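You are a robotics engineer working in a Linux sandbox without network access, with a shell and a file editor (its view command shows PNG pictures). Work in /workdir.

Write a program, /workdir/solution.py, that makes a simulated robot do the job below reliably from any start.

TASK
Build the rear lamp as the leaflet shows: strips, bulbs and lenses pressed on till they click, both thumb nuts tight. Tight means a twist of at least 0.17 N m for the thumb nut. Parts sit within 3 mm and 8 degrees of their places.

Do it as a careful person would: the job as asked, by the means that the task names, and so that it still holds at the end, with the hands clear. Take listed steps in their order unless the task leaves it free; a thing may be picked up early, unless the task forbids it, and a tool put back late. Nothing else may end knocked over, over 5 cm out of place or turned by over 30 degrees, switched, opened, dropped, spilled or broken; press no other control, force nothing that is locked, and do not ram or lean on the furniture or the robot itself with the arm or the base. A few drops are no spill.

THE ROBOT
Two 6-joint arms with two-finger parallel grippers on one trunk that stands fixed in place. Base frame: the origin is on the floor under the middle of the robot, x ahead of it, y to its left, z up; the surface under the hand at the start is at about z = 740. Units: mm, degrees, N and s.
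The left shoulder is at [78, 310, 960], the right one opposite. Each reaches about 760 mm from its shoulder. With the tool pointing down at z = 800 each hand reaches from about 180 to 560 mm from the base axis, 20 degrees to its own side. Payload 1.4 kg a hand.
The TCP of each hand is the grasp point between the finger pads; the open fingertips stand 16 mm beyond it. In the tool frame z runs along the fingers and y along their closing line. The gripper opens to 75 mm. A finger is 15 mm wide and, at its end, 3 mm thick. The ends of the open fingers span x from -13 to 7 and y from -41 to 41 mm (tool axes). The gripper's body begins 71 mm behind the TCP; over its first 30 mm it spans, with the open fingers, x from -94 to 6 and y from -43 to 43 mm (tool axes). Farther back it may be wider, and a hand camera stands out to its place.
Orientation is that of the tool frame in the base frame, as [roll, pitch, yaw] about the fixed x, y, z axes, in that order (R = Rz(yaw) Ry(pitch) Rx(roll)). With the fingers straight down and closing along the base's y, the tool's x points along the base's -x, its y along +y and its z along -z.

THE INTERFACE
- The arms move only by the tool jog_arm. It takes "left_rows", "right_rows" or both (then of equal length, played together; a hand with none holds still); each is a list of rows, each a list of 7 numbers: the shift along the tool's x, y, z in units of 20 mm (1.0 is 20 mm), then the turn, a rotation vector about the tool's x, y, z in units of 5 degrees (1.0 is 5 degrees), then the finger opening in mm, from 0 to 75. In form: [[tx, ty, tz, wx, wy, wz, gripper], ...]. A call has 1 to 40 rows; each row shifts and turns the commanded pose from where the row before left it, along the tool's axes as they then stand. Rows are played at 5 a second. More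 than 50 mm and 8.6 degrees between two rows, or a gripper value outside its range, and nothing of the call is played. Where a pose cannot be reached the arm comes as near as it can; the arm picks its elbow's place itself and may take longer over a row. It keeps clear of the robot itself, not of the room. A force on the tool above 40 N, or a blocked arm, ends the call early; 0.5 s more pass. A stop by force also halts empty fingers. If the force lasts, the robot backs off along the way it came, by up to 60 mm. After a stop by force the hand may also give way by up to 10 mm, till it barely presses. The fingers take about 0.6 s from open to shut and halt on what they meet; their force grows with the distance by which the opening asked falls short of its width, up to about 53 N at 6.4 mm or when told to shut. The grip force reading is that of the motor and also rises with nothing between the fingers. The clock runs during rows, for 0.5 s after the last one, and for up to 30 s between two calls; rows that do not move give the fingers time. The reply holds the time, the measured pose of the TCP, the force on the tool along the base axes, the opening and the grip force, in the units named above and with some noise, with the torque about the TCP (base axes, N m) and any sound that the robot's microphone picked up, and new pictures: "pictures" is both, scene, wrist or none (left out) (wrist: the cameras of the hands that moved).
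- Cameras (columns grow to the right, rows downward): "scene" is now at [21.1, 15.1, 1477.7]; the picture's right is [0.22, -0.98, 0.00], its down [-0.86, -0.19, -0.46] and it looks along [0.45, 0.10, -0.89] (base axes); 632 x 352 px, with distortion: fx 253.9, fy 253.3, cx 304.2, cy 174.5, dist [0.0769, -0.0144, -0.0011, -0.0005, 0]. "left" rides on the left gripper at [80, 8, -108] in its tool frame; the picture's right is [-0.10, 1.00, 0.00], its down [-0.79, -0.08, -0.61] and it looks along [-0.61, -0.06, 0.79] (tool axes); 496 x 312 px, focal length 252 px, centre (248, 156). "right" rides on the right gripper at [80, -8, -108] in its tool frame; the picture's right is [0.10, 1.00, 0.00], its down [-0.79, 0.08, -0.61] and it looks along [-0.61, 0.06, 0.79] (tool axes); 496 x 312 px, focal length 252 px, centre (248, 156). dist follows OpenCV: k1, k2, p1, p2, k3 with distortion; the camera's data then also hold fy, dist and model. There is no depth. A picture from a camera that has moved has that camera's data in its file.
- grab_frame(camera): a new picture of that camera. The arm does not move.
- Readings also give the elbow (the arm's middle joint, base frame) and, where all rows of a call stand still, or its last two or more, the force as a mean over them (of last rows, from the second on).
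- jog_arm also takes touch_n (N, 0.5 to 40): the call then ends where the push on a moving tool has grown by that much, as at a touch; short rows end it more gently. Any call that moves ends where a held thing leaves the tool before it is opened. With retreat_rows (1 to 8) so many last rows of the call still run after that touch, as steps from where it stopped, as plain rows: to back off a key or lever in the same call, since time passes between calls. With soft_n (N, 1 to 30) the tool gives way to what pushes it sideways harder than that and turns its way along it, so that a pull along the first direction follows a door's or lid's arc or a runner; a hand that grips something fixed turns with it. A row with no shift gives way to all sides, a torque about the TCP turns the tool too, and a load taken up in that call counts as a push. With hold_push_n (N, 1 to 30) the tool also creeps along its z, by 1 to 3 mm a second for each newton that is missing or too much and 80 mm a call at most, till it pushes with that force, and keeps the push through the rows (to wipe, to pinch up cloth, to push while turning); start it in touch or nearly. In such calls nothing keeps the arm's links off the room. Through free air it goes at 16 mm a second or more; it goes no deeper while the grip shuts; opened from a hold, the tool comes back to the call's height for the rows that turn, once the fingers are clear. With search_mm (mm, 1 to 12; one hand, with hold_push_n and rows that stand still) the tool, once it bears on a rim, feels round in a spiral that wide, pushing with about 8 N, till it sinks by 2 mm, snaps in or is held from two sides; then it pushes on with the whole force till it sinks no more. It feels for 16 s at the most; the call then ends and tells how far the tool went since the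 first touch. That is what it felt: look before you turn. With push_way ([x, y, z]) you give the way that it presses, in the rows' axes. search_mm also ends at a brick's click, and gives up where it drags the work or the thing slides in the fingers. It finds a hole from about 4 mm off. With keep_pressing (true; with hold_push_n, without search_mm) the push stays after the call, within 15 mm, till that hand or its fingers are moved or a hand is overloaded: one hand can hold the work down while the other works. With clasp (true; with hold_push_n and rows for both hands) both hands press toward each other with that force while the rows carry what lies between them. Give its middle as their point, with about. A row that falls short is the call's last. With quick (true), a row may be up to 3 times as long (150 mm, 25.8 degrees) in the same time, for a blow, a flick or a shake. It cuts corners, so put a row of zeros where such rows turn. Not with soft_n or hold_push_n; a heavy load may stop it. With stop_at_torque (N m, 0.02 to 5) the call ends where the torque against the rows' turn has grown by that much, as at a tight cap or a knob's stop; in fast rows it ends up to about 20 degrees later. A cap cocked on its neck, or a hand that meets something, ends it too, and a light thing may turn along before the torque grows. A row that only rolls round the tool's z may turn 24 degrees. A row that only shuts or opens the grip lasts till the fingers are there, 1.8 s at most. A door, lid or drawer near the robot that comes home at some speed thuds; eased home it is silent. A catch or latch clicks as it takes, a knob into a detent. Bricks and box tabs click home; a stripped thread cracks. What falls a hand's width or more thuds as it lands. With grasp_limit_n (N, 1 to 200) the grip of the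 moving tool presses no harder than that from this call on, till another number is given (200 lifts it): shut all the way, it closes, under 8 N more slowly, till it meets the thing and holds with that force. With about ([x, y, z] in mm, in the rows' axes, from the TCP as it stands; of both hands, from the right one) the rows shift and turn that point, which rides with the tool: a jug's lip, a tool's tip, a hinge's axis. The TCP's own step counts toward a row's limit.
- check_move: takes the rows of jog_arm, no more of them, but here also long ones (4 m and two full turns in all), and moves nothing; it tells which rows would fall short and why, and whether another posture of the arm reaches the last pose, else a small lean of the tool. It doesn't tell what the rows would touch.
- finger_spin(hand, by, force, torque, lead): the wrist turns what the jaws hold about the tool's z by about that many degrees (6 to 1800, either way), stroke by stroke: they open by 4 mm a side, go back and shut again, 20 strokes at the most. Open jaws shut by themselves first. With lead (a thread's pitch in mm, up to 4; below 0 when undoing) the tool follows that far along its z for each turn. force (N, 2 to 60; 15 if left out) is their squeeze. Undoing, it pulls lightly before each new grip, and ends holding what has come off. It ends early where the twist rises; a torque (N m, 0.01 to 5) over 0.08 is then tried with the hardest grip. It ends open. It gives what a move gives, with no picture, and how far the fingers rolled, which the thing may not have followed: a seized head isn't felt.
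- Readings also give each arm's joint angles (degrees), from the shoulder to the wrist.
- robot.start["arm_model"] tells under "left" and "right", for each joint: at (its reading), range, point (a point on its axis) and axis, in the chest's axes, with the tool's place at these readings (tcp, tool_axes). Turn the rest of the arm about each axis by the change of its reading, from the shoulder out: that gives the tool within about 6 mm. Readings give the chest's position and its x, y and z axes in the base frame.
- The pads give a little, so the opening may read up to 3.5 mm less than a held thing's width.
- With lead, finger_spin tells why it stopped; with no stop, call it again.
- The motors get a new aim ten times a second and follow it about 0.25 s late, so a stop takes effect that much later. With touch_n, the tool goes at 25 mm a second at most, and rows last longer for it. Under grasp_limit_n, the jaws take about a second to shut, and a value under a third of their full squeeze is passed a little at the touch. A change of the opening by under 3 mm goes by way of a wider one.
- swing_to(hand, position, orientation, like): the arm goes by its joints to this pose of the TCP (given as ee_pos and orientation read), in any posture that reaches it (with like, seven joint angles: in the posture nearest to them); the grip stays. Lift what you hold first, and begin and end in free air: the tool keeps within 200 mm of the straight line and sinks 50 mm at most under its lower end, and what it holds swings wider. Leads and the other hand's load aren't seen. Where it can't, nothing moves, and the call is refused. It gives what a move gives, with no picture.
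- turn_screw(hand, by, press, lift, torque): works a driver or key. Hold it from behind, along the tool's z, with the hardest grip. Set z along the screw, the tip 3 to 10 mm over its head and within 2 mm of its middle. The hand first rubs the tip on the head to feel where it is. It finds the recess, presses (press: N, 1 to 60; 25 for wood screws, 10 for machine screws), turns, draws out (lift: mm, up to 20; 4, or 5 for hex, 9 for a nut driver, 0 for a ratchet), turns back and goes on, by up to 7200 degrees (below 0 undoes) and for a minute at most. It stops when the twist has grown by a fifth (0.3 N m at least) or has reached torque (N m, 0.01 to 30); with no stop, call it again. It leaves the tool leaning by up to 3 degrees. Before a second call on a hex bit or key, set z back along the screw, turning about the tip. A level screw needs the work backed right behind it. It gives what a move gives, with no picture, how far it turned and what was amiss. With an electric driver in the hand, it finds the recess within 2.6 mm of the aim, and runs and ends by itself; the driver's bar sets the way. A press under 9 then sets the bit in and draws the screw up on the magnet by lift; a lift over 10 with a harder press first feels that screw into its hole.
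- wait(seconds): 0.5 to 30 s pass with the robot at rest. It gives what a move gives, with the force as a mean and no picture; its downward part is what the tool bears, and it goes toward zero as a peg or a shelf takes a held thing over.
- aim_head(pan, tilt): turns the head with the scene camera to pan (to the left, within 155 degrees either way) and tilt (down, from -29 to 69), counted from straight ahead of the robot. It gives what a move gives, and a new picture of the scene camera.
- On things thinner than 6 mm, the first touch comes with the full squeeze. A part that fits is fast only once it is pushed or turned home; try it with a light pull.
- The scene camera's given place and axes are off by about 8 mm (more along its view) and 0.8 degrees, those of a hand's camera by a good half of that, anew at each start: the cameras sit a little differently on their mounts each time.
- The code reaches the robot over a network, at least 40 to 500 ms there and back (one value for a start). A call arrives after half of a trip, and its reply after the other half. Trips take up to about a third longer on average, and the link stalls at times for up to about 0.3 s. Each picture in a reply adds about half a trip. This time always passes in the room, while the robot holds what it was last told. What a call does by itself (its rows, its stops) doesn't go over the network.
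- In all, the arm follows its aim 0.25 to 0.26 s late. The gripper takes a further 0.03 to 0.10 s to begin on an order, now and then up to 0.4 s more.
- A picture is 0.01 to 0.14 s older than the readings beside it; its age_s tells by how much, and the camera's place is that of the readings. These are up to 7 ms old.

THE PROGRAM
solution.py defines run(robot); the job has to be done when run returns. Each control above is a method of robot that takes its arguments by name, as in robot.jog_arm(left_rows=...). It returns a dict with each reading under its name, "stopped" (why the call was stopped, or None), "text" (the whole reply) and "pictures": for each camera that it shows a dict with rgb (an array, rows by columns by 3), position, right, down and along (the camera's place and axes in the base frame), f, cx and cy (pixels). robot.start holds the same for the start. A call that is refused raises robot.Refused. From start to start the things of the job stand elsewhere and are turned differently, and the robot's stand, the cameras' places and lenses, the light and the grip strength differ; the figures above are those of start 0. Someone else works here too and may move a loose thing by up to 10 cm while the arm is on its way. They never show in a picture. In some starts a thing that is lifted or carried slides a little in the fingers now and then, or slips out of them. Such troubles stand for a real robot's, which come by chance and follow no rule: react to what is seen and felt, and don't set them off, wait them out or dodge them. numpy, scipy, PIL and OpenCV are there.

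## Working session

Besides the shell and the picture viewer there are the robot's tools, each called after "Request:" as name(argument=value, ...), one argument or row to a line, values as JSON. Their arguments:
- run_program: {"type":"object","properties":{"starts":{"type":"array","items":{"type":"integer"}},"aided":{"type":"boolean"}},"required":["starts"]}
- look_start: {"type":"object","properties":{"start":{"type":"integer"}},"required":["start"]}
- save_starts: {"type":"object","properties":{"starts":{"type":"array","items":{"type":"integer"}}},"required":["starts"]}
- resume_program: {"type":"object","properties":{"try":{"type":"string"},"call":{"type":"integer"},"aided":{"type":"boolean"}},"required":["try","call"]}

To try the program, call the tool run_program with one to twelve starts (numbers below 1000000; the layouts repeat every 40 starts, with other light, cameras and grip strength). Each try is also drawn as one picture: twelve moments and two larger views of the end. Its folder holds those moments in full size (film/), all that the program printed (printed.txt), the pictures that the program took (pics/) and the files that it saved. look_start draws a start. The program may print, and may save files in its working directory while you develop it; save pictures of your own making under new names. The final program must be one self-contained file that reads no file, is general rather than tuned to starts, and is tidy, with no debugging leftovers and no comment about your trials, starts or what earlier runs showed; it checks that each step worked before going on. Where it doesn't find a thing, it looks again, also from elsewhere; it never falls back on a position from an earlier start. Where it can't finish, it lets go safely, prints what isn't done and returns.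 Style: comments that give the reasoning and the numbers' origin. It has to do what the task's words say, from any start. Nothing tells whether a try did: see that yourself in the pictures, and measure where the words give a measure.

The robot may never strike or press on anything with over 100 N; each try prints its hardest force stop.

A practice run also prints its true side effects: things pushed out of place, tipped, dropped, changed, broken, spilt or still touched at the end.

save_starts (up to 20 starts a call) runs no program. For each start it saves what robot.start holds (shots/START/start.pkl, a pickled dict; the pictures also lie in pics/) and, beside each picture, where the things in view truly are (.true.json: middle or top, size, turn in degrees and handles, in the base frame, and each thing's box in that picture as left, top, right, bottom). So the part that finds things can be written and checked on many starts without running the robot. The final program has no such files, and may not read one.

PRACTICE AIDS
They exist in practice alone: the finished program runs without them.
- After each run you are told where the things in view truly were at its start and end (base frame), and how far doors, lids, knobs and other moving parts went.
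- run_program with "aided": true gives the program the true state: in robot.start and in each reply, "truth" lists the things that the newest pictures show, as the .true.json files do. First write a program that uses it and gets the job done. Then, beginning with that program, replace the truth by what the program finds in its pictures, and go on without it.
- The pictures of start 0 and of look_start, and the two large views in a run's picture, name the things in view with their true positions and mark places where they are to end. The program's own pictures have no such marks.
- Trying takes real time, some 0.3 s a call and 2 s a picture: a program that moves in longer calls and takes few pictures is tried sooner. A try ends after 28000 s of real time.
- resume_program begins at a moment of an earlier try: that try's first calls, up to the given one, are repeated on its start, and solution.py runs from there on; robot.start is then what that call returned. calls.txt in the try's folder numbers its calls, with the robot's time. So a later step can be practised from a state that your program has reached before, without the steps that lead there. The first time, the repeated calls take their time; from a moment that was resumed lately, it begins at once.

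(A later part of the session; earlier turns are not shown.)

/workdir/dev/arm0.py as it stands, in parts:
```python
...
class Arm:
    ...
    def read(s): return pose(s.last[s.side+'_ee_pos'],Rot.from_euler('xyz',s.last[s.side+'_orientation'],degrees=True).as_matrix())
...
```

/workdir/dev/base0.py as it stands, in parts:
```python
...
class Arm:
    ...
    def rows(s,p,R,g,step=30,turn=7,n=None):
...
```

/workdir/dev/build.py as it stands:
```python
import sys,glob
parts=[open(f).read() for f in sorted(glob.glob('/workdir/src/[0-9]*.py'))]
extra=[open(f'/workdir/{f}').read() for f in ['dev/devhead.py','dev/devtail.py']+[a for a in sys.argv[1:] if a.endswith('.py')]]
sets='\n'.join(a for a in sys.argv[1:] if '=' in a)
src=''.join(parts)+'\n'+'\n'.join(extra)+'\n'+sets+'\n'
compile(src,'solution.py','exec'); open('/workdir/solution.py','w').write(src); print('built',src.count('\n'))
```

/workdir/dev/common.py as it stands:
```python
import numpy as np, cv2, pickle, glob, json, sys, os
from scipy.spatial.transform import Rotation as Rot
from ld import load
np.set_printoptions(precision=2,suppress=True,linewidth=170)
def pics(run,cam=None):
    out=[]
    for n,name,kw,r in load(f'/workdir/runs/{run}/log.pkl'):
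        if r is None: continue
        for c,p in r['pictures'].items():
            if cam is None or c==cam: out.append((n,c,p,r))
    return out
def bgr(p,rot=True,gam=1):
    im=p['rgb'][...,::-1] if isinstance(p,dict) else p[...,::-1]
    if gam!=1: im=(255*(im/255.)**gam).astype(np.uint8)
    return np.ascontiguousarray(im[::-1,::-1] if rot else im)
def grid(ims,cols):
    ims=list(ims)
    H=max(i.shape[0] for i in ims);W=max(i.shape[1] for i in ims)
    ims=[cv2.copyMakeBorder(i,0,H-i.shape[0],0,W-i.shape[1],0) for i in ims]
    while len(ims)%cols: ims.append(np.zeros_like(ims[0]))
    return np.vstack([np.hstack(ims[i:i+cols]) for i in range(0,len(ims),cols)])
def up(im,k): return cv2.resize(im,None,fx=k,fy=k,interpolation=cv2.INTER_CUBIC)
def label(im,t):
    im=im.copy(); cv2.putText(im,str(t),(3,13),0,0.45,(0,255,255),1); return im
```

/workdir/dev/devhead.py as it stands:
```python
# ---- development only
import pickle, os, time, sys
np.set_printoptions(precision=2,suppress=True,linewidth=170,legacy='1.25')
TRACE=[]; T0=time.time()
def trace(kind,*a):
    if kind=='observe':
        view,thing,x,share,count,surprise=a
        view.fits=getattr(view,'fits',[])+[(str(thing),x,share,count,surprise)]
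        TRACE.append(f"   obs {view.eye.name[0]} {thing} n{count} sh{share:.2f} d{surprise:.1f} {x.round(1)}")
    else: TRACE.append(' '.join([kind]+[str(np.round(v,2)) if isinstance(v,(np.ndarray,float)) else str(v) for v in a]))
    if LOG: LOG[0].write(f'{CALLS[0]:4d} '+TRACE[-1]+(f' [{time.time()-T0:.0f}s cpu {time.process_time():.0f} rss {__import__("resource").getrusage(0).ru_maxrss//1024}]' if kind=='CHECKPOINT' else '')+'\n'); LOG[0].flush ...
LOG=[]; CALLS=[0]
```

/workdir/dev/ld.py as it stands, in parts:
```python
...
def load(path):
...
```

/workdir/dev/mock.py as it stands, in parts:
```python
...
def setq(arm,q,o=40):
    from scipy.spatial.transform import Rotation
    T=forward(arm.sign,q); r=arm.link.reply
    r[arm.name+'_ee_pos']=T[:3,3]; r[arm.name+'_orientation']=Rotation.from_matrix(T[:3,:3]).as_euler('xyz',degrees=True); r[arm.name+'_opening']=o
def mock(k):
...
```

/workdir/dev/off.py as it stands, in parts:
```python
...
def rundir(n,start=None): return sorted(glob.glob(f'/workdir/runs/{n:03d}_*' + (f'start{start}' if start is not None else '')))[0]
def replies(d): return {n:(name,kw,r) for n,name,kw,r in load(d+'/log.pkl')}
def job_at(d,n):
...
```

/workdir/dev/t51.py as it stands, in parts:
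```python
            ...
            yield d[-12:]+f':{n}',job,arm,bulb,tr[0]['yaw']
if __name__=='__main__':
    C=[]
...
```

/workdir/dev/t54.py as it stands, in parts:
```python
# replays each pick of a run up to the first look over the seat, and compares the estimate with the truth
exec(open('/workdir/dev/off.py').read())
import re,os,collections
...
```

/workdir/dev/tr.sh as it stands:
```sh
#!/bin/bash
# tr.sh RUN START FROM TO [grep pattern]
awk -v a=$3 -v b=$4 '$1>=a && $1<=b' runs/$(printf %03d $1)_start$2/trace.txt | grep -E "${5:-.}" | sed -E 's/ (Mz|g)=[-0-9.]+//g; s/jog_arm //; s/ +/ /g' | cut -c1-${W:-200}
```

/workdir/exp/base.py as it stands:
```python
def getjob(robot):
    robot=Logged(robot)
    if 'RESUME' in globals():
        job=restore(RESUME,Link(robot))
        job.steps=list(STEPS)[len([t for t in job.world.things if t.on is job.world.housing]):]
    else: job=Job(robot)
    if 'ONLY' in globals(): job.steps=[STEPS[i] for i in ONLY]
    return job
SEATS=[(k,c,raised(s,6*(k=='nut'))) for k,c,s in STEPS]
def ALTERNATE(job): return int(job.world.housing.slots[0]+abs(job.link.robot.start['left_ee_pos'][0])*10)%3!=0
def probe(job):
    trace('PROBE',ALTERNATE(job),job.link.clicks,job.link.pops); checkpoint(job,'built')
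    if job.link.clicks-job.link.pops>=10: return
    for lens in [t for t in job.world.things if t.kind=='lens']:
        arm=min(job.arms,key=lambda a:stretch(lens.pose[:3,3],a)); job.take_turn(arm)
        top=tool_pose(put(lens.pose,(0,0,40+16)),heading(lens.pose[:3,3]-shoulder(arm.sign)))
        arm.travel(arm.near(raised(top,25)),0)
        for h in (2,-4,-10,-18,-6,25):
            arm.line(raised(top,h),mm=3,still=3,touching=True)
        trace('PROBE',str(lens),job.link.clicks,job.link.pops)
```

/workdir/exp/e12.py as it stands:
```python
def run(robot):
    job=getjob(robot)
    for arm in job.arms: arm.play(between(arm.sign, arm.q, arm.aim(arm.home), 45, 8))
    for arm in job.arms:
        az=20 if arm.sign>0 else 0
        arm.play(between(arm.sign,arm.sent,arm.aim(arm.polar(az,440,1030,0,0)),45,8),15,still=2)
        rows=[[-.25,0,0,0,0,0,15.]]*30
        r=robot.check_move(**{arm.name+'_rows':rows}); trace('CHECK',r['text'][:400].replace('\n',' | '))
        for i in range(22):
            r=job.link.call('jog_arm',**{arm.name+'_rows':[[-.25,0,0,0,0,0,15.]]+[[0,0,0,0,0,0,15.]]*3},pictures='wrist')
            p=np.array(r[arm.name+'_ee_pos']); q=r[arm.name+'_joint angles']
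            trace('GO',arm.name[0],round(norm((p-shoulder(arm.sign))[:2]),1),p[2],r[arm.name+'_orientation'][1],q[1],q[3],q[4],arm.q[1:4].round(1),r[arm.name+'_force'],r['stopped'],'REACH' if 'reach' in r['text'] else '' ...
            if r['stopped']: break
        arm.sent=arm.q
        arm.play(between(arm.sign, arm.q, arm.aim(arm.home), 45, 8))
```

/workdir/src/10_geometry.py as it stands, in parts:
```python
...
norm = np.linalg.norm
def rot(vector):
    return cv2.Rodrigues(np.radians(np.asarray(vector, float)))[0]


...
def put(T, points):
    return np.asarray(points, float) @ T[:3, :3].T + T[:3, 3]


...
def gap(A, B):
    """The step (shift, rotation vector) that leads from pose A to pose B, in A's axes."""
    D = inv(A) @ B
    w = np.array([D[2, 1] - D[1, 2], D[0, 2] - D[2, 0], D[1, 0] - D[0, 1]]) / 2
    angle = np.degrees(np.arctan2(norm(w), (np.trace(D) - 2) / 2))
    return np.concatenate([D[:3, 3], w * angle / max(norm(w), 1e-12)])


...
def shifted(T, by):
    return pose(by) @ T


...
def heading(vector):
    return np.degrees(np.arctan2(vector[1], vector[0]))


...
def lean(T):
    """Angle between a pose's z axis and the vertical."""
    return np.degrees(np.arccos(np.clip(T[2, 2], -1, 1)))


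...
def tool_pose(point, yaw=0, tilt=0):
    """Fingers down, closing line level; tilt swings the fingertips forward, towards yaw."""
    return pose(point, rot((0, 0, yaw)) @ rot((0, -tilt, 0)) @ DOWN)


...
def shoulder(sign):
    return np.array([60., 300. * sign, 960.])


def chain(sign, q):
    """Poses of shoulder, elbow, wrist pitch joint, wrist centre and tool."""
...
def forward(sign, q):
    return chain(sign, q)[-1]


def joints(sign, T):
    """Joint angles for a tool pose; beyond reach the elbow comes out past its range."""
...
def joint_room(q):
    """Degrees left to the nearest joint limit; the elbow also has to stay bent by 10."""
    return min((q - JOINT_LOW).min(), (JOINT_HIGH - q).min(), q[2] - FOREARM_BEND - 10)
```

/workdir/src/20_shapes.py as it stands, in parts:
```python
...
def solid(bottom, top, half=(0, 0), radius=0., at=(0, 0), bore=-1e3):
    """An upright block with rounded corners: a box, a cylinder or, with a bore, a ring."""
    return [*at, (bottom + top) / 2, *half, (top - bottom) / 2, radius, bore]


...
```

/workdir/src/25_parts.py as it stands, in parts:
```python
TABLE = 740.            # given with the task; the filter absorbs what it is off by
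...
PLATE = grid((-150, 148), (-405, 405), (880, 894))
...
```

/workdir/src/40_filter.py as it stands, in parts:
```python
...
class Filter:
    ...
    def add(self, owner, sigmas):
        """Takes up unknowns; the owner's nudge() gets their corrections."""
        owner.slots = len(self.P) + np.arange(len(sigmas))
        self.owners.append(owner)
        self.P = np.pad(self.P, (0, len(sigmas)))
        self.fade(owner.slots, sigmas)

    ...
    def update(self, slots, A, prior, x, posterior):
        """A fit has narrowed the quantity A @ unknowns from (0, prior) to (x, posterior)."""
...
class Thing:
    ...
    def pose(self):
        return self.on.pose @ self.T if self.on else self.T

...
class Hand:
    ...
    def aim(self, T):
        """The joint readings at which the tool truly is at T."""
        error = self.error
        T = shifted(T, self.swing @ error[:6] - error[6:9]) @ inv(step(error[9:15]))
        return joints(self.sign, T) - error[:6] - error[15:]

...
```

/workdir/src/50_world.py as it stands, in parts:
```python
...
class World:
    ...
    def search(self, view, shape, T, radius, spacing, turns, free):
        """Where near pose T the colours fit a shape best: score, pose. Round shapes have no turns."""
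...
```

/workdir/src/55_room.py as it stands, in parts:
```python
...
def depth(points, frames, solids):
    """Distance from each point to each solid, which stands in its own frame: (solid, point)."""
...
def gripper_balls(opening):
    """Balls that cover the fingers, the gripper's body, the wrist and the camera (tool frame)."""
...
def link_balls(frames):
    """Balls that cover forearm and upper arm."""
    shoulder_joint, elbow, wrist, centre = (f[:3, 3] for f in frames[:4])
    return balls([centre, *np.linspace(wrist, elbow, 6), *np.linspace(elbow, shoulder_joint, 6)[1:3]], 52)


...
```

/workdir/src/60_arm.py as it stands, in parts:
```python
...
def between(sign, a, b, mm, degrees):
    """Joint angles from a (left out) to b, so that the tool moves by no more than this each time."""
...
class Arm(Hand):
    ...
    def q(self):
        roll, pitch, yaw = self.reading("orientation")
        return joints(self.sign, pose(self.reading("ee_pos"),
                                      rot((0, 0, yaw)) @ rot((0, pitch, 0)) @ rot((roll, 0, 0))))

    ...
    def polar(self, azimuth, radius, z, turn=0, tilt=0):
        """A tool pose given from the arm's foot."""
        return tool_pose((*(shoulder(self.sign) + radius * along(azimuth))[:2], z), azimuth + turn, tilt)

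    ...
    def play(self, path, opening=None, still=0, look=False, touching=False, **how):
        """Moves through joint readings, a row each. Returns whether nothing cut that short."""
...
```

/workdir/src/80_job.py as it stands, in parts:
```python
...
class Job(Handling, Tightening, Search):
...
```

View /workdir/v/a.png

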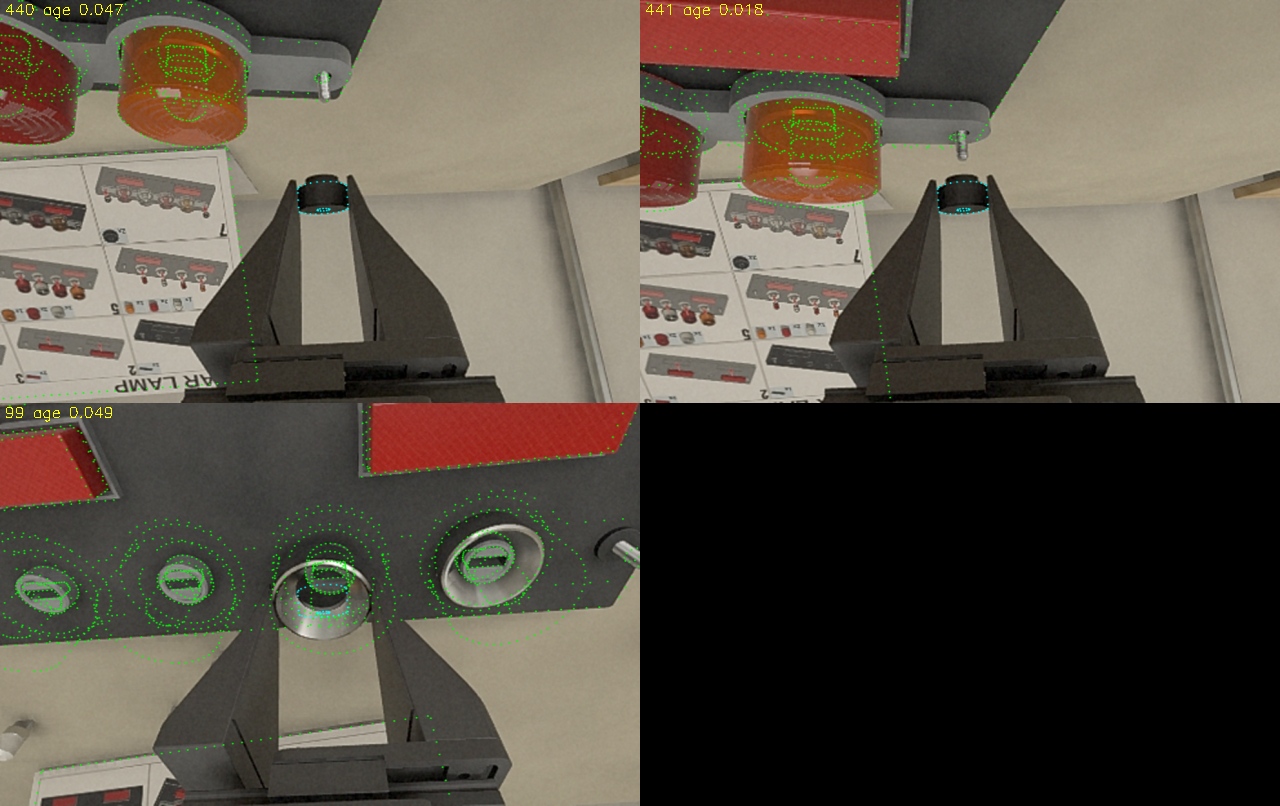

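```bash
cd /workdir && W=175 dev/tr.sh 33 148 0 60 "stopped|TROU|mount|errors|overview|out of" | head -12; echo; W=175 dev/tr.sh 33 147 304 308 "^ *[0-9]+ (jog|at grip|plan|TROU)"; W=175 dev/tr.sh 33 147 395 440 "^ *[0-9]+ (at grip|plan|TROU)|stopped|reach" | head -14; echo; W=175 dev/tr.sh 33 139 154 162 "^ *[0-9]+ (jog|at grip|plan|TROU)|obs . cup"; echo; W=200 dev/tr.sh 33 123 30 120 "things|plan|TROU|overview" | head
```

```text
 4 overview 0.95 0.68 0.95 [(array([277.07, 481.95]), -45.374203016062296), (array([340.7 , 546.36]), -45.56714665852933), (array([423.34, 621.4 ]), -43.14099946078429)]
 7 mount [ 82.31 7.85 -106.7 ] 0.97
 11 errors [-0.33 0.08 0.8 -2.15 -2.42 -1.31 0.78 -1.1 1.15]
 33 mount [ 77.81 -6.97 -102.72] 0.91
 35 r 7 t=103.3 p=[167.7, 84.6, 876.4] F=[1.4, 4.4, -0.3] o=14.9 right hand out of reach, approached as far as the arm can: row 6 (row 6: the arm would meet the robot's body; 
 35 TROUBLE the right arm was stopped on its way
 39 mount [ 82.3 7.93 -106.72] 0.9
 43 errors [-0.18 0.41 0.57 -2.14 -2.38 -1.35 0.62 -0.62 -0.19]

 304 l 3 t=809.7 p=[400.4, 138.8, 845.7] F=[0.2, -0.5, -1.4] o=25.8
 304 plan red bulb left direct 30.0 [ 224.63 -289.72 741.32]
 305 l 14 t=814.6 p=[202.3, -270.2, 839.5] F=[-1.4, 4.6, 0.2] o=31.6
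 306 l 3 t=815.8 p=[207.9, -281.4, 823.0] F=[-0.5, 2.3, 0.8] o=31.6 left hand out of reach, approached as far as the arm can: row 2 (row 2: the arm would meet the robot's body
 307 l 7 t=816.8 p=[208.0, -281.3, 823.0] F=[0.3, -0.1, 0.1] o=31.6 left hand out of reach, approached as far as the arm can: row 1 (row 1: the arm would meet the robot's body
 307 at grip [ 1.17 -0.25 -39.93 -0.85 0.32 -0.51]
 307 TROUBLE the fingers don't get to the red bulb
 308 l 3 t=818.0 p=[208.0, -281.3, 822.9] F=[-0.33, 0.57, 0.69] o=31.6
 401 plan bezel right relay 40.0 [199.88 153.82 741.4 ]
 405 r 4 t=1013.1 p=[219.8, 169.6, 789.5] F=[-0.8, -3.0, 0.6] o=74.8 right hand out of reach, approached as far as the arm can: row 2 (row 2: the arm would meet the robot's bo
 406 r 7 t=1014.1 p=[219.8, 169.6, 789.5] F=[-1.1, -2.4, -0.1] o=74.8 right hand out of reach, approached as far as the arm can: row 1 (row 1: the arm would meet the robot's b
 406 at grip [ -0.52 -0.84 -37.04 -0.08 0.23 -0.24]
 406 TROUBLE the fingers don't get to the bezel
 408 plan bezel left relay 40.0 [199.84 153.76 741.4 ]
 412 l 4 t=1033.4 p=[222.0, 142.8, 801.1] F=[-1.1, 0.2, 0.8] o=74.8 left hand out of reach, approached as far as the arm can: row 1 (row 1: the arm would meet the robot's body
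 412 TROUBLE the bezel doesn't show clearly
 414 plan bezel right relay 40.0 [199.83 153.73 741.41]
 418 r 4 t=1052.9 p=[219.9, 169.7, 788.4] F=[-1.2, -2.2, 1.4] o=74.8 right hand out of reach, approached as far as the arm can: row 2 (row 2: the arm would meet the robot's bo
 419 r 7 t=1053.9 p=[219.9, 169.7, 788.6] F=[-0.5, -2.8, 0.2] o=74.8 right hand out of reach, approached as far as the arm can: row 1 (row 1: the arm would meet the robot's bo
 419 at grip [ -0.11 -1.07 -36.88 -0.25 0.04 -0.5 ]
 419 TROUBLE the fingers don't get to the bezel
 421 plan bezel left relay 40.0 [199.81 153.67 741.41]

 154 l 3 t=406.7 p=[497.4, 136.5, 829.7] F=[4.3, -2.5, -0.1] o=50.9
 154 obs l cup n72 sh0.56 d2.1 [ 1. -0.5 0.4 -0. 0. 0. ]
 154 obs l cup n72 sh0.93 d2.3 [-2.5 -5.2 -7.3 -2.1 -6.6 -0. ]
 154 plan cup left drag 56.0 [779.93 304.32 740.05] [657.77 348.78 740.05]
 155 l 6 t=409.5 p=[579.2, 305.1, 901.2] F=[-3.4, 0.5, -1.8] o=57.0
 155 obs l cup n70 sh0.83 d0.4 [ 0.1 -0.1 -0.1 0. 0. -0. ]
 156 l 7 t=411.8 p=[714.8, 306.8, 802.6] F=[0.8, 0.0, 1.9] o=57.0
 156 obs l cup n57 sh0.87 d1.0 [ 0.3 -0.7 0.6 -0.1 -0.1 -0.1]
 157 l 4 t=413.4 p=[750.4, 306.8, 777.3] F=[-5.5, 0.1, 0.6] o=57.0
 157 obs l cup n58 sh0.58 d0.9 [ 0.5 -0.2 0.8 -0. -0.2 -0. ]
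 158 l 5 t=415.2 p=[764.1, 307.2, 767.5] F=[-6.57, -0.28, 1.71] o=57.0
 158 at grip [-0.58 0.45 -0.91 -0.04 -0.48 -0.17]
 159 l 2 {'grasp_limit_n': 25} t=418.8 p=[762.2, 307.0, 763.4] F=[-0.5, 0.07, -0.03] o=0.0
 159 TROUBLE the fingers missed the cup
 160 l 3 t=420.3 p=[764.5, 307.0, 767.5] F=[-4.43, 0.01, 0.97] o=12.2
 161 l 6 t=422.1 p=[721.7, 306.6, 792.6] F=[7.4, 0.9, -2.0] o=12.2
 161 plan cup left drag 56.0 [779.67 304.38 740.07] [657.51 348.84 740.07]
 162 l 7 t=425.2 p=[580.7, 306.6, 901.3] F=[7.1, 0.8, 0.6] o=57.3
 162 obs l cup n69 sh0.82 d5.1 [25.2 -2.7 0. 0. 0. 0. ]
 162 TROUBLE the cup isn't where it was
 162 TROUBLE the cup is out of the hands' reach
 162 TROUBLE the cup is out of the hands' reach
 162 TROUBLE the cup is out of the hands' reach
 162 TROUBLE the cup is out of the hands' reach
 162 TROUBLE the cup is out of the hands' reach

 34 things [('bezel', 4, [313.0, 176.0, 740.0]), ('white lens', 4, [408.0, 310.0, 740.0]), ('red bulb', 4, [416.0, 21.0, 740.0]), ('white bulb', 4, [395.0, 95.0, 740.0]), ('cup', 4, [517.0, 514.0, 740
 34 plan strip right relay 0.0 [ 555.8 -173.92 739.71]
 47 plan strip left direct 47.0 [264.59 1.39 741.99]
 72 TROUBLE no place found to set the strip down
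 74 TROUBLE no place found to set the strip down
 74 TROUBLE no place found to set the strip down
 74 TROUBLE no place found to set the strip down
 74 TROUBLE no place found to set the strip down
 74 TROUBLE no place found to set the strip down
 74 TROUBLE no place found to set the strip down
```

```bash
cd /workdir && grep -h -o "row [0-9]*: [^;)]*" runs/*/trace.txt | sed -E 's/[0-9.]+/N/g' | sort | uniq -c | sort -rn | head; grep -h "would meet" runs/033_start148/trace.txt | head -1 | cut -c100-700; cat > dev/t56.py <<'E'
exec(open('/workdir/dev/off.py').read())
import os
def readq(r,name):
    roll,pitch,yaw=r[name+'_orientation']; return joints(1 if name=='left' else -1,pose(r[name+'_ee_pos'],rot((0,0,yaw))@rot((0,pitch,0))@rot((roll,0,0))))
S=np.array([solid(PLATE[:, 2].min() - 12, PLATE[:, 2].max(), PLATE.max(0)[:2]),solid(TABLE + 60, PLATE[:, 2].max(), (110, 300)),solid(TABLE, 1500, radius=60)])
def clear(sign,q,o):
    hand=gripper_balls(o); hand[:,:3]=put(forward(sign,q),hand[:,:3]); B=np.vstack([link_balls(chain(sign,q)),hand])
    D=depth(B[:,:3],np.tile(np.eye(4),(3,1,1)),S)-B[:,3]
    return D.min(1),D.argmin(1),B
if __name__=='__main__':
  free=[]; seen=set()
  for d in sorted(glob.glob('/workdir/runs/0[23]*')):
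    if not os.path.exists(d+'/log.pkl'): continue
    for n,(name,kw,r) in replies(d).items():
        for side in ('left','right'):
            if side+'_rows' in kw:
                sg=1 if side=='left' else -1; q=readq(r,side); c,i,B=clear(sg,q,r[side+'_opening'])
                if "robot's body" in r['text'] and name=='jog_arm':
                    key=tuple(np.round(np.array(r[side+'_ee_pos'])/10))
                    if key not in seen: seen.add(key); print(d[-12:],n,side,r[side+'_ee_pos'],c.round(),i,B[i[c.argmin()]].round(),q.round())
                else: free.append((c.min(),d[-12:],n,c.round(),i))
  for f in sorted(free,key=lambda f:f[0])[:12]: print(f[1:])
E
OMP_NUM_THREADS=1 python dev/t56.py
```

```text
     50 row N: joint N at its end (N is at the shoulder
     35 row N: the arm would meet the robot's body
      7 row N: the arm would meet the other arm
d out of reach, approached as far as the arm can: row 6 (row 6: the arm would meet the robot's body; short by 5.0 mm and 5.0 degrees)
029_start124 157 right [209.9, -30.6, 778.0] [ 21.  59. 117.] [57 57 57] [189. -55. 896.  20.] [ 46.  27. 126.  28.  47. -89.]
029_start124 167 left [219.6, 3.8, 780.7] [ 20.  57. 108.] [108 108 108] [187.  19. 898.  20.] [ 50.  24. 129.  14.  52. -69.]
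029_start148 11 left [175.1, 433.0, 880.2] [ 26.  79. 124.] [ 88 115   6] [169. 418. 902.   0.] [-45. -25. 146.  42.  90. -14.]
029_start148 18 left [173.0, 436.2, 880.6] [ 27.  79. 122.] [ 88 115   6] [167. 421. 902.   0.] [-47. -25. 146.  42.  90. -14.]
033_start127 316 left [243.4, -19.2, 826.0] [-1. 34. 87.] [118 115   1] [165.  91. 873.  18.] [ 61.  11. 140. -12.  91.  -0.]
033_start147 306 left [207.9, -281.4, 823.0] [-5. 33. 22.] [115 110   6] [ 155. -153.  873.   12.] [76. 62. 50. 34. 90.  0.]
033_start147 405 right [219.8, 169.6, 789.5] [20. 58. 77.] [51 51  5] [184. 134. 869.  16.] [ 63.  48.  84.  29.  54. -60.]
033_start147 412 left [222.0, 142.8, 801.1] [ 14.  52. 165.] [102 102 108] [178. 175. 879.  16.] [ 26.   7. 145.  30.  51. -99.]
033_start147 425 left [221.8, 147.2, 801.3] [ 15.  53. 168.] [102 102 108] [179. 179. 879.  16.] [  24.    8.  145.   32.   51. -101.]
033_start148 35 right [167.7, 84.6, 876.4] [ 1. 34. 21.] [36 42  4] [149. 106. 893.   0.] [ 76.  33.  85.  56.  84. -38.]
033_start148 145 right [166.5, 85.2, 876.3] [-0. 33. 20.] [36 42  4] [148. 107. 893.   0.] [ 76.  33.  85.  56.  84. -38.]
('033_start147', 305, array([-10.,  28.,  19.]), array([115, 115,   5]))
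('033_start130', 157, array([ -6.,  62., 183.]), array([115, 115,   6]))
('033_start147', 308, array([-4., 34., 22.]), array([115, 110,   6]))
('033_start145', 221, array([-3., 35., 91.]), array([115, 115,   2]))
('033_start127', 310, array([ 1., 35., 86.]), array([118, 115,   2]))
('029_start130', 198, array([  1.,  39., 167.]), array([115, 115,   3]))
('033_start127', 315, array([ 4., 38., 88.]), array([118, 115,   2]))
('033_start147', 367, array([  4.,  73., 244.]), array([117, 117,   8]))
('033_start147', 368, array([  5.,  73., 244.]), array([117, 117,   8]))
('/033_start46', 201, array([  6.,  44., 111.]), array([115, 115,   2]))
('033_start145', 226, array([ 7., 45., 90.]), array([115, 115,   2]))
('033_start147', 369, array([  7.,  73., 237.]), array([117, 117,   8]))
```

```bash
cd /workdir && cat > exp/e15.py <<'E'
def run(robot):
    import re
    job=Job(robot); rng=np.random.default_rng(1); out=[]
    for arm in job.arms: arm.play(between(arm.sign, arm.q, arm.aim(arm.home), 45, 8))
    S=np.array([solid(PLATE[:, 2].min() - 12, PLATE[:, 2].max(), PLATE.max(0)[:2]),solid(TABLE, 1500, radius=60)])
    t0=time.time()
    for arm in job.arms:
        arm.play(between(arm.sign, arm.q, arm.aim(arm.polar(0,380,1000)), 45, 8))
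        for k in range(260):
            T=forward(arm.sign,arm.q); rows=[]; samples=[]; turned=0
            while len(samples)<3:
                p=np.array([rng.uniform(60,330),rng.uniform(-330,640)*arm.sign,rng.uniform(750,900)])
                G=tool_pose(p,heading(p-shoulder(arm.sign))+rng.uniform(-120,120),rng.choice([0,10,20,30,40,50]))
                q=joints(arm.sign,G); V=shifted(G,(70,0,0)); o=rng.choice([30,75])
                if min(joint_room(q),joint_room(joints(arm.sign,V)))<3: continue
                hand=gripper_balls(arm.opening); hand[:,:3]=put(G,hand[:,:3]); B=np.vstack([link_balls(chain(arm.sign,q)),hand])
                c=(depth(B[:,:3],np.tile(np.eye(4),(2,1,1)),S)-B[:,3]).min()
                if not -15<c<45 or norm(gap(T,V)[3:])>170: continue
                for P in (V,G,V): rows.append([*map(float,gap(T,P)/(20,20,20,5,5,5)),75.]); T=P
                samples.append(G)
            try: text=robot.check_move(**{arm.name+'_rows':rows})['text']
            except robot.Refused as e: text='REFUSED '+str(e)
            out.append((arm.sign,samples,text))
        arm.play(between(arm.sign, arm.q, arm.aim(arm.home), 45, 8))
    pickle.dump(out,open('probe.pkl','wb')); print(time.time()-t0, out[0][2][:600])
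E
python dev/build.py exp/base.py exp/e15.py
```

```text
built 2243
```

Request:
run_program(
  starts=[0],
  aided=true,
)

```text
start 0: the program ran to its end; ended at 107 s after 526 calls; force stops 0; side effects: none; picture: runs/036_start0/film.png
truly, at the start (base frame, mm): lamp housing middle [435.0, 150.0, 764.0], turned -90.0 degrees; reflector cup middle [550.0, 251.0, 747.0], turned -39.0 degrees; reflector cup middle [522.0, 471.0, 747.0], turned 138.0 degrees; reflector cup middle [577.0, -154.0, 747.0], turned -86.0 degrees; reflector cup middle [578.0, 25.0, 747.0], turned 146.0 degrees; bezel middle [299.0, 129.0, 744.0], turned 91.0 degrees; orange bulb middle [336.0, -102.0, 757.0], turned 132.0 degrees; orange lens middle [431.0, 419.0, 760.0], turned -159.0 degrees; red bulb middle [556.0, -266.0, 757.0], turned -157.0 degrees; red lens middle [618.0, 500.0, 760.0], turned -163.0 degrees; white bulb middle [375.0, -73.0, 757.0], turned 111.0 degrees; clear lens middle [252.0, 453.0, 760.0], turned 125.0 degrees; red bulb middle [379.0, -198.0, 757.0], turned -54.0 degrees; red lens middle [463.0, 556.0, 760.0], turned 178.0 degrees; thumb nut middle [533.0, 118.0, 747.0], turned 91.0 degrees; reflex strip middle [357.0, 574.0, 747.0], turned 152.0 degrees
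truly, at the end (base frame, mm): lamp housing middle [435.0, 150.0, 764.0], turned -90.0 degrees; reflector cup middle [550.0, 251.0, 747.0], turned -39.0 degrees; reflector cup middle [522.0, 471.0, 747.0], turned 138.0 degrees; reflector cup middle [577.0, -154.0, 747.0], turned -86.0 degrees; reflector cup middle [578.0, 25.0, 747.0], turned 146.0 degrees; bezel middle [299.0, 129.0, 744.0], turned 91.0 degrees; orange bulb middle [336.0, -102.0, 757.0], turned 132.0 degrees; orange lens middle [431.0, 419.0, 760.0], turned -159.0 degrees; red bulb middle [556.0, -266.0, 757.0], turned -157.0 degrees; red lens middle [618.0, 500.0, 760.0], turned -163.0 degrees; white bulb middle [375.0, -73.0, 757.0], turned 111.0 degrees; clear lens middle [252.0, 453.0, 760.0], turned 125.0 degrees; red bulb middle [379.0, -198.0, 757.0], turned -54.0 degrees; red lens middle [463.0, 556.0, 760.0], turned 178.0 degrees; thumb nut middle [533.0, 118.0, 747.0], turned 91.0 degrees; reflex strip middle [357.0, 574.0, 747.0], turned 152.0 degrees
280.71257638931274 every row is in reach
```

```bash
cd /workdir && cat > dev/t57.py <<'E'
exec(open('/workdir/dev/off.py').read())
import re,collections
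D=pickle.load(open('/workdir/runs/036_start0/probe.pkl','rb'))
X=[]; why=collections.Counter()
for sg,samples,text in D:
    rows={int(a):b for a,b in re.findall(r'row (\d+): ([^;)]*)',text)}
    why.update(re.sub(r'\d+','N',v) for v in rows.values())
    if text.startswith('REF'): why['ref']+=1; continue
    for i,G in enumerate(samples):
        v,g=rows.get(3*i+1),rows.get(3*i+2)
        if g and 'body' not in g: continue
        X.append((sg,G,bool(g),bool(v)))
if __name__=='__main__':
    print(why,len(X),sum(x[2] for x in X),sum(x[3] for x in X)); print([t for _,_,t in D if 'row' in t and 'every' not in t][3])
    S=np.array([solid(PLATE[:, 2].min() - 12, PLATE[:, 2].max(), PLATE.max(0)[:2]),solid(TABLE, 1500, radius=60)])
    n=len(gripper_balls(75)); side=(n-10)//2
    groups={'link':np.arange(9),'finger':9+np.r_[0:42,side:side+42],'slide':9+np.r_[42:45,side+42:side+45],'body':9+np.r_[45:51,side+45:side+51],'wrist':9+2*side+np.r_[0:2],'stalk':9+2*side+np.r_[2:4],'cam':9+2*side+np.r_[4:9]}
    print(n,side)
E
OMP_NUM_THREADS=1 python dev/t57.py
```

```text
Counter({"the arm would meet the robot's body": 428, 'joint N at its end (N is at the shoulder': 35, 'the arm would meet the other arm': 2}) 1559 271 192
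left hand would fall short: row 5, 7, 8, 9 (row 5: the arm would meet the robot's body; short by 16.0 mm and 0.0 degrees; no clear posture reaches the last pose from here)
111 50
```

```bash
cd /workdir && cat > dev/t57.py <<'E'
exec(open('/workdir/dev/off.py').read())
import re,collections
from scipy.optimize import minimize
D=pickle.load(open('/workdir/runs/036_start0/probe.pkl','rb'))
X=[]
for sg,samples,text in D:
    m=re.search(r'short: row ([\d, ]+)',text); bad=set(map(int,re.findall(r'\d+',m.group(1)))) if m else set()
    if bad and 'body' not in text: continue
    for i,G in enumerate(samples):
        if 3*i+1 not in bad: X.append((sg,G,3*i+2 in bad))
y=np.array([x[2] for x in X]); print(len(X),y.mean())
S=np.array([solid(PLATE[:, 2].min() - 12, PLATE[:, 2].max(), PLATE.max(0)[:2]),solid(TABLE, 1500, radius=60)])
side=50
groups={'link':np.arange(9),'finger':9+np.r_[0:42,side:side+42],'slide':9+np.r_[42:45,side+42:side+45],'body':9+np.r_[45:50,side+45:side+50],'wrist':9+2*side+np.r_[0:2],'stalk':9+2*side+np.r_[2:4],'cam':9+2*side+np.r_[4:11]}
hand0=gripper_balls(75); print(hand0[41:52,:].tolist())
C=[]
for sg,G,_ in X:
    hand=hand0.copy(); hand[:,:3]=put(G,hand[:,:3]); B=np.vstack([link_balls(chain(sg,joints(sg,G))),hand])
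    d=depth(B[:,:3],np.tile(np.eye(4),(2,1,1)),S)-B[:,3]
    C.append([d[0,g].min() for g in groups.values()]+[d[1].min()])
C=np.array(C)
def loss(m,s=2.5): z=(C-m).min(1)/s; return np.minimum(np.logaddexp(0,np.where(y,z,-z)),6).mean()
r=min((minimize(loss,np.full(8,v),method='Powell') for v in (0,10,20)),key=lambda r:r.fun)
print(dict(zip([*groups,'mast'],r.x.round())),r.fun); z=(C-r.x).min(1)
print('blocked but predicted free by',np.sort(z[y])[::-1][:25].round(),'free but predicted blocked',np.sort(z[~y])[:25].round())
print([([*groups,'mast'][ (C[i]-r.x).argmin()],X[i][1][:3,3].round().tolist()) for i in np.argsort(-z*y)[:8]])
E
OMP_NUM_THREADS=1 python dev/t57.py
```

```text
953 0.36621196222455404
[[-52.0, 38.5, -40.0, 0.0], [-48.0, 50.5, -64.0, 16.0], [-27.0, 50.5, -64.0, 16.0], [-6.0, 50.5, -64.0, 16.0], [-78.0, 12.0, -87.0, 20.0], [-44.0, 12.0, -87.0, 20.0], [-10.0, 12.0, -87.0, 20.0], [-78.0, 36.0, -87.0, 20.0], [-44.0, 36.0, -87.0, 20.0], [-10.0, 36.0, -87.0, 20.0], [6.5, -37.5, 16.0, 0.0]]
{'link': -4.0, 'finger': -10.0, 'slide': 9.0, 'body': 15.0, 'wrist': 22.0, 'stalk': 38.0, 'cam': -9.0, 'mast': -106.0} 0.5381163026454702
blocked but predicted free by [40. 38. 37. 34. 31. 30. 29. 26. 25. 25. 24. 24. 24. 22. 21. 18. 16. 16. 15. 15. 14. 14. 13. 13. 13.] free but predicted blocked [-33. -17. -14. -12. -12. -11. -11. -10. -10. -10.  -9.  -9.  -9.  -6.  -6.  -6.  -6.  -6.  -5.  -5.  -5.  -5.  -5.  -5.  -5.]
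[('cam', [81.0, -582.0, 822.0]), ('slide', [213.0, -246.0, 890.0]), ('cam', [238.0, -294.0, 834.0]), ('stalk', [244.0, -552.0, 778.0]), ('cam', [318.0, 317.0, 802.0]), ('stalk', [294.0, 387.0, 755.0]), ('cam', [159.0, -583.0, 847.0]), ('body', [209.0, 209.0, 899.0])]
```

```bash
cd /workdir && cat > dev/t58.py <<'E'
src=open('/workdir/dev/t57.py').read(); exec(src[:src.index('S=np.array')])
G=np.array([x[1] for x in X]); sg=np.array([x[0] for x in X])
Lk=np.array([link_balls(chain(s,joints(s,g)))[:,:3] for s,g in zip(sg,G)])
def box(P,c,h):
    o=abs(P-c)-h; return norm(np.maximum(o,0),axis=-1)+np.minimum(o.max(-1),0)
def parts(p):
    b=p[:16].reshape(4,4); b=np.vstack([b,b*(1,-1,1,1)]); P=np.einsum('nij,kj->nki',G[:,:3,:3],b[:,:3])+G[:,None,:3,3]
    P=np.concatenate([P,Lk[:,:7]],1); r=np.r_[b[:,3],p[16],np.full(6,p[17])]
    plate=box(P,np.array([0,0,p[18]]),np.array([148,p[19],p[20]]))-r
    Q=P[:,:8].copy(); Q[...,1]*=sg[:,None]
    foot=norm(np.stack([np.maximum(norm(Q[...,:2]-(60,300),axis=-1)-p[21],0),np.maximum(Q[...,2]-p[22],0),np.maximum(880-Q[...,2],0)],-1),axis=-1)-r[:8]
    return plate,foot
def f(p): a,b=parts(p); return np.minimum(a.min(1),b.min(1))
p0=np.r_[-10,36,-87,30, -78,36,-87,30, 80,0,-115,20, -44,10,-130,50, 50,45, 880,405,12, 45,1000.]
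def loss(p,s): z=f(p)/s; return np.log1p(np.logaddexp(0,np.where(y,z,-z))).mean()+2e-6*((p-p0)**2).sum()
p=p0
for s in (8,4,2): p=minimize(loss,p,args=(s,),method='BFGS',options=dict(maxiter=120)).x
z=f(p); print(p[:16].reshape(4,4).round(),p[16:].round(),loss(p,2))
print('blocked but predicted free by',np.sort(z[y])[::-1][:25].round(),'free but predicted blocked',np.sort(z[~y])[:25].round())
a,b=parts(p); print(np.bincount(np.c_[a,b].argmin(1)[y]))
for i in np.argsort(-z*y)[:8]: print(sg[i],G[i][:3,3].round(),round(180-lean(G[i])),joints(sg[i],G[i]).round())
E
time OMP_NUM_THREADS=1 python dev/t58.py
```

```text
953 0.36621196222455404
[[ -19.   27.  -44.   51.]
 [ -69.   46.  -86.   42.]
 [  80.   -3. -138.   21.]
 [ -48.    2. -125.   41.]] [ 64.  45. 845. 416.  25.  51. 998.] 0.11705034787620977
blocked but predicted free by [14. 11.  9.  9.  8.  7.  7.  7.  6.  5.  5.  4.  3.  3.  3.  3.  3.  3.  3.  2.  2.  2.  2.  1.  1.] free but predicted blocked [-15. -11. -11. -10. -10. -10.  -9.  -8.  -8.  -7.  -7.  -7.  -6.  -5.  -5.  -5.  -5.  -5.  -4.  -3.  -3.  -2.  -2.  -2.  -2.]
[98 20 43  0 89 17 28  1  3  0  0  0  0  0  0 12  1 21  1  8  3  4]
-1 [113. 207. 892.] 50 [ 82.  25. 106.  -1.  83.  -6.]
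-1 [ 113. -545.  849.] 50 [-58. -15. 159.   4. 131.  46.]
-1 [  81. -582.  822.] 40 [-76.  -2. 153.  -4. 114.  33.]
-1 [  88. -161.  884.] 10 [ 83. -27. 146.  54.  83. -44.]
1 [ 122. -244.  883.] 40 [82. 39. 81. 21. 82. -9.]
1 [280. 441. 769.] 20 [-33.  13. 147.   1.  90.   1.]
-1 [185. 105. 873.] 50 [ 60.  28. 100.  37.  41. -72.]
-1 [ 168. -148.  875.] 10 [ 52. -14. 141.  46.  97.  42.]
real	0m23.134s
user	0m21.224s
sys	0m1.899s
```

```bash
cd /workdir && cat >> dev/t58.py <<'E'
best=p; rng=np.random.default_rng(0)
for k in range(7):
    q=best+rng.normal(size=len(p))*8
    for s in (4,2): q=minimize(loss,q,args=(s,),method='BFGS',options=dict(maxiter=80)).x
    if loss(q,2)<loss(best,2): best=q
p=best; z=f(p); print(p[:16].reshape(4,4).round(),p[16:].round(),loss(p,2))
print('blocked but predicted free by',np.sort(z[y])[::-1][:15].round(),'free but predicted blocked',np.sort(z[~y])[:15].round())
a,b=parts(p); print(np.bincount(np.c_[a,b].argmin(1)[y]))
ev=[(-1,[46,27,126,28,47,-89]),(1,[50,24,129,14,52,-69]),(1,[-45,-25,146,42,90,-14]),(1,[61,11,140,-12,91,0]),(1,[76,62,50,34,90,0]),(-1,[63,48,84,29,54,-60]),(1,[26,7,145,30,51,-99]),(-1,[76,33,85,56,84,-38])]
sg=np.array([e[0] for e in ev]); G=np.array([forward(s,np.array(q,float)) for s,q in ev]); Lk=np.array([link_balls(chain(s,np.array(q,float)))[:,:3] for s,q in ev]); print(f(p).round())
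E
time OMP_NUM_THREADS=1 python dev/t58.py | tail -9
```

```text
-1 [185. 105. 873.] 50 [ 60.  28. 100.  37.  41. -72.]
-1 [ 168. -148.  875.] 10 [ 52. -14. 141.  46.  97.  42.]
[[ -14.   28.  -31.   43.]
 [ -57.   42.  -81.   47.]
 [  80.    1. -137.   24.]
 [ -51.    3. -134.   41.]] [  67.   32.  846.  419.   21.   47. 1001.] 0.11383653283105191
blocked but predicted free by [13. 11.  9.  9.  8.  7.  7.  7.  7.  6.  6.  6.  6.  5.  4.] free but predicted blocked [-17.  -8.  -8.  -7.  -6.  -5.  -5.  -5.  -5.  -4.  -4.  -4.  -4.  -4.  -3.]
[90 31 44  0 85 25 27  0  4  0  0  0  0  0  0  4  7 16  1  2  5  8]
[ -1.  -5.  -1.  -6. -15.   7.   5.  -2.]
real	1m56.426s
user	1m47.144s
sys	0m9.241s
```

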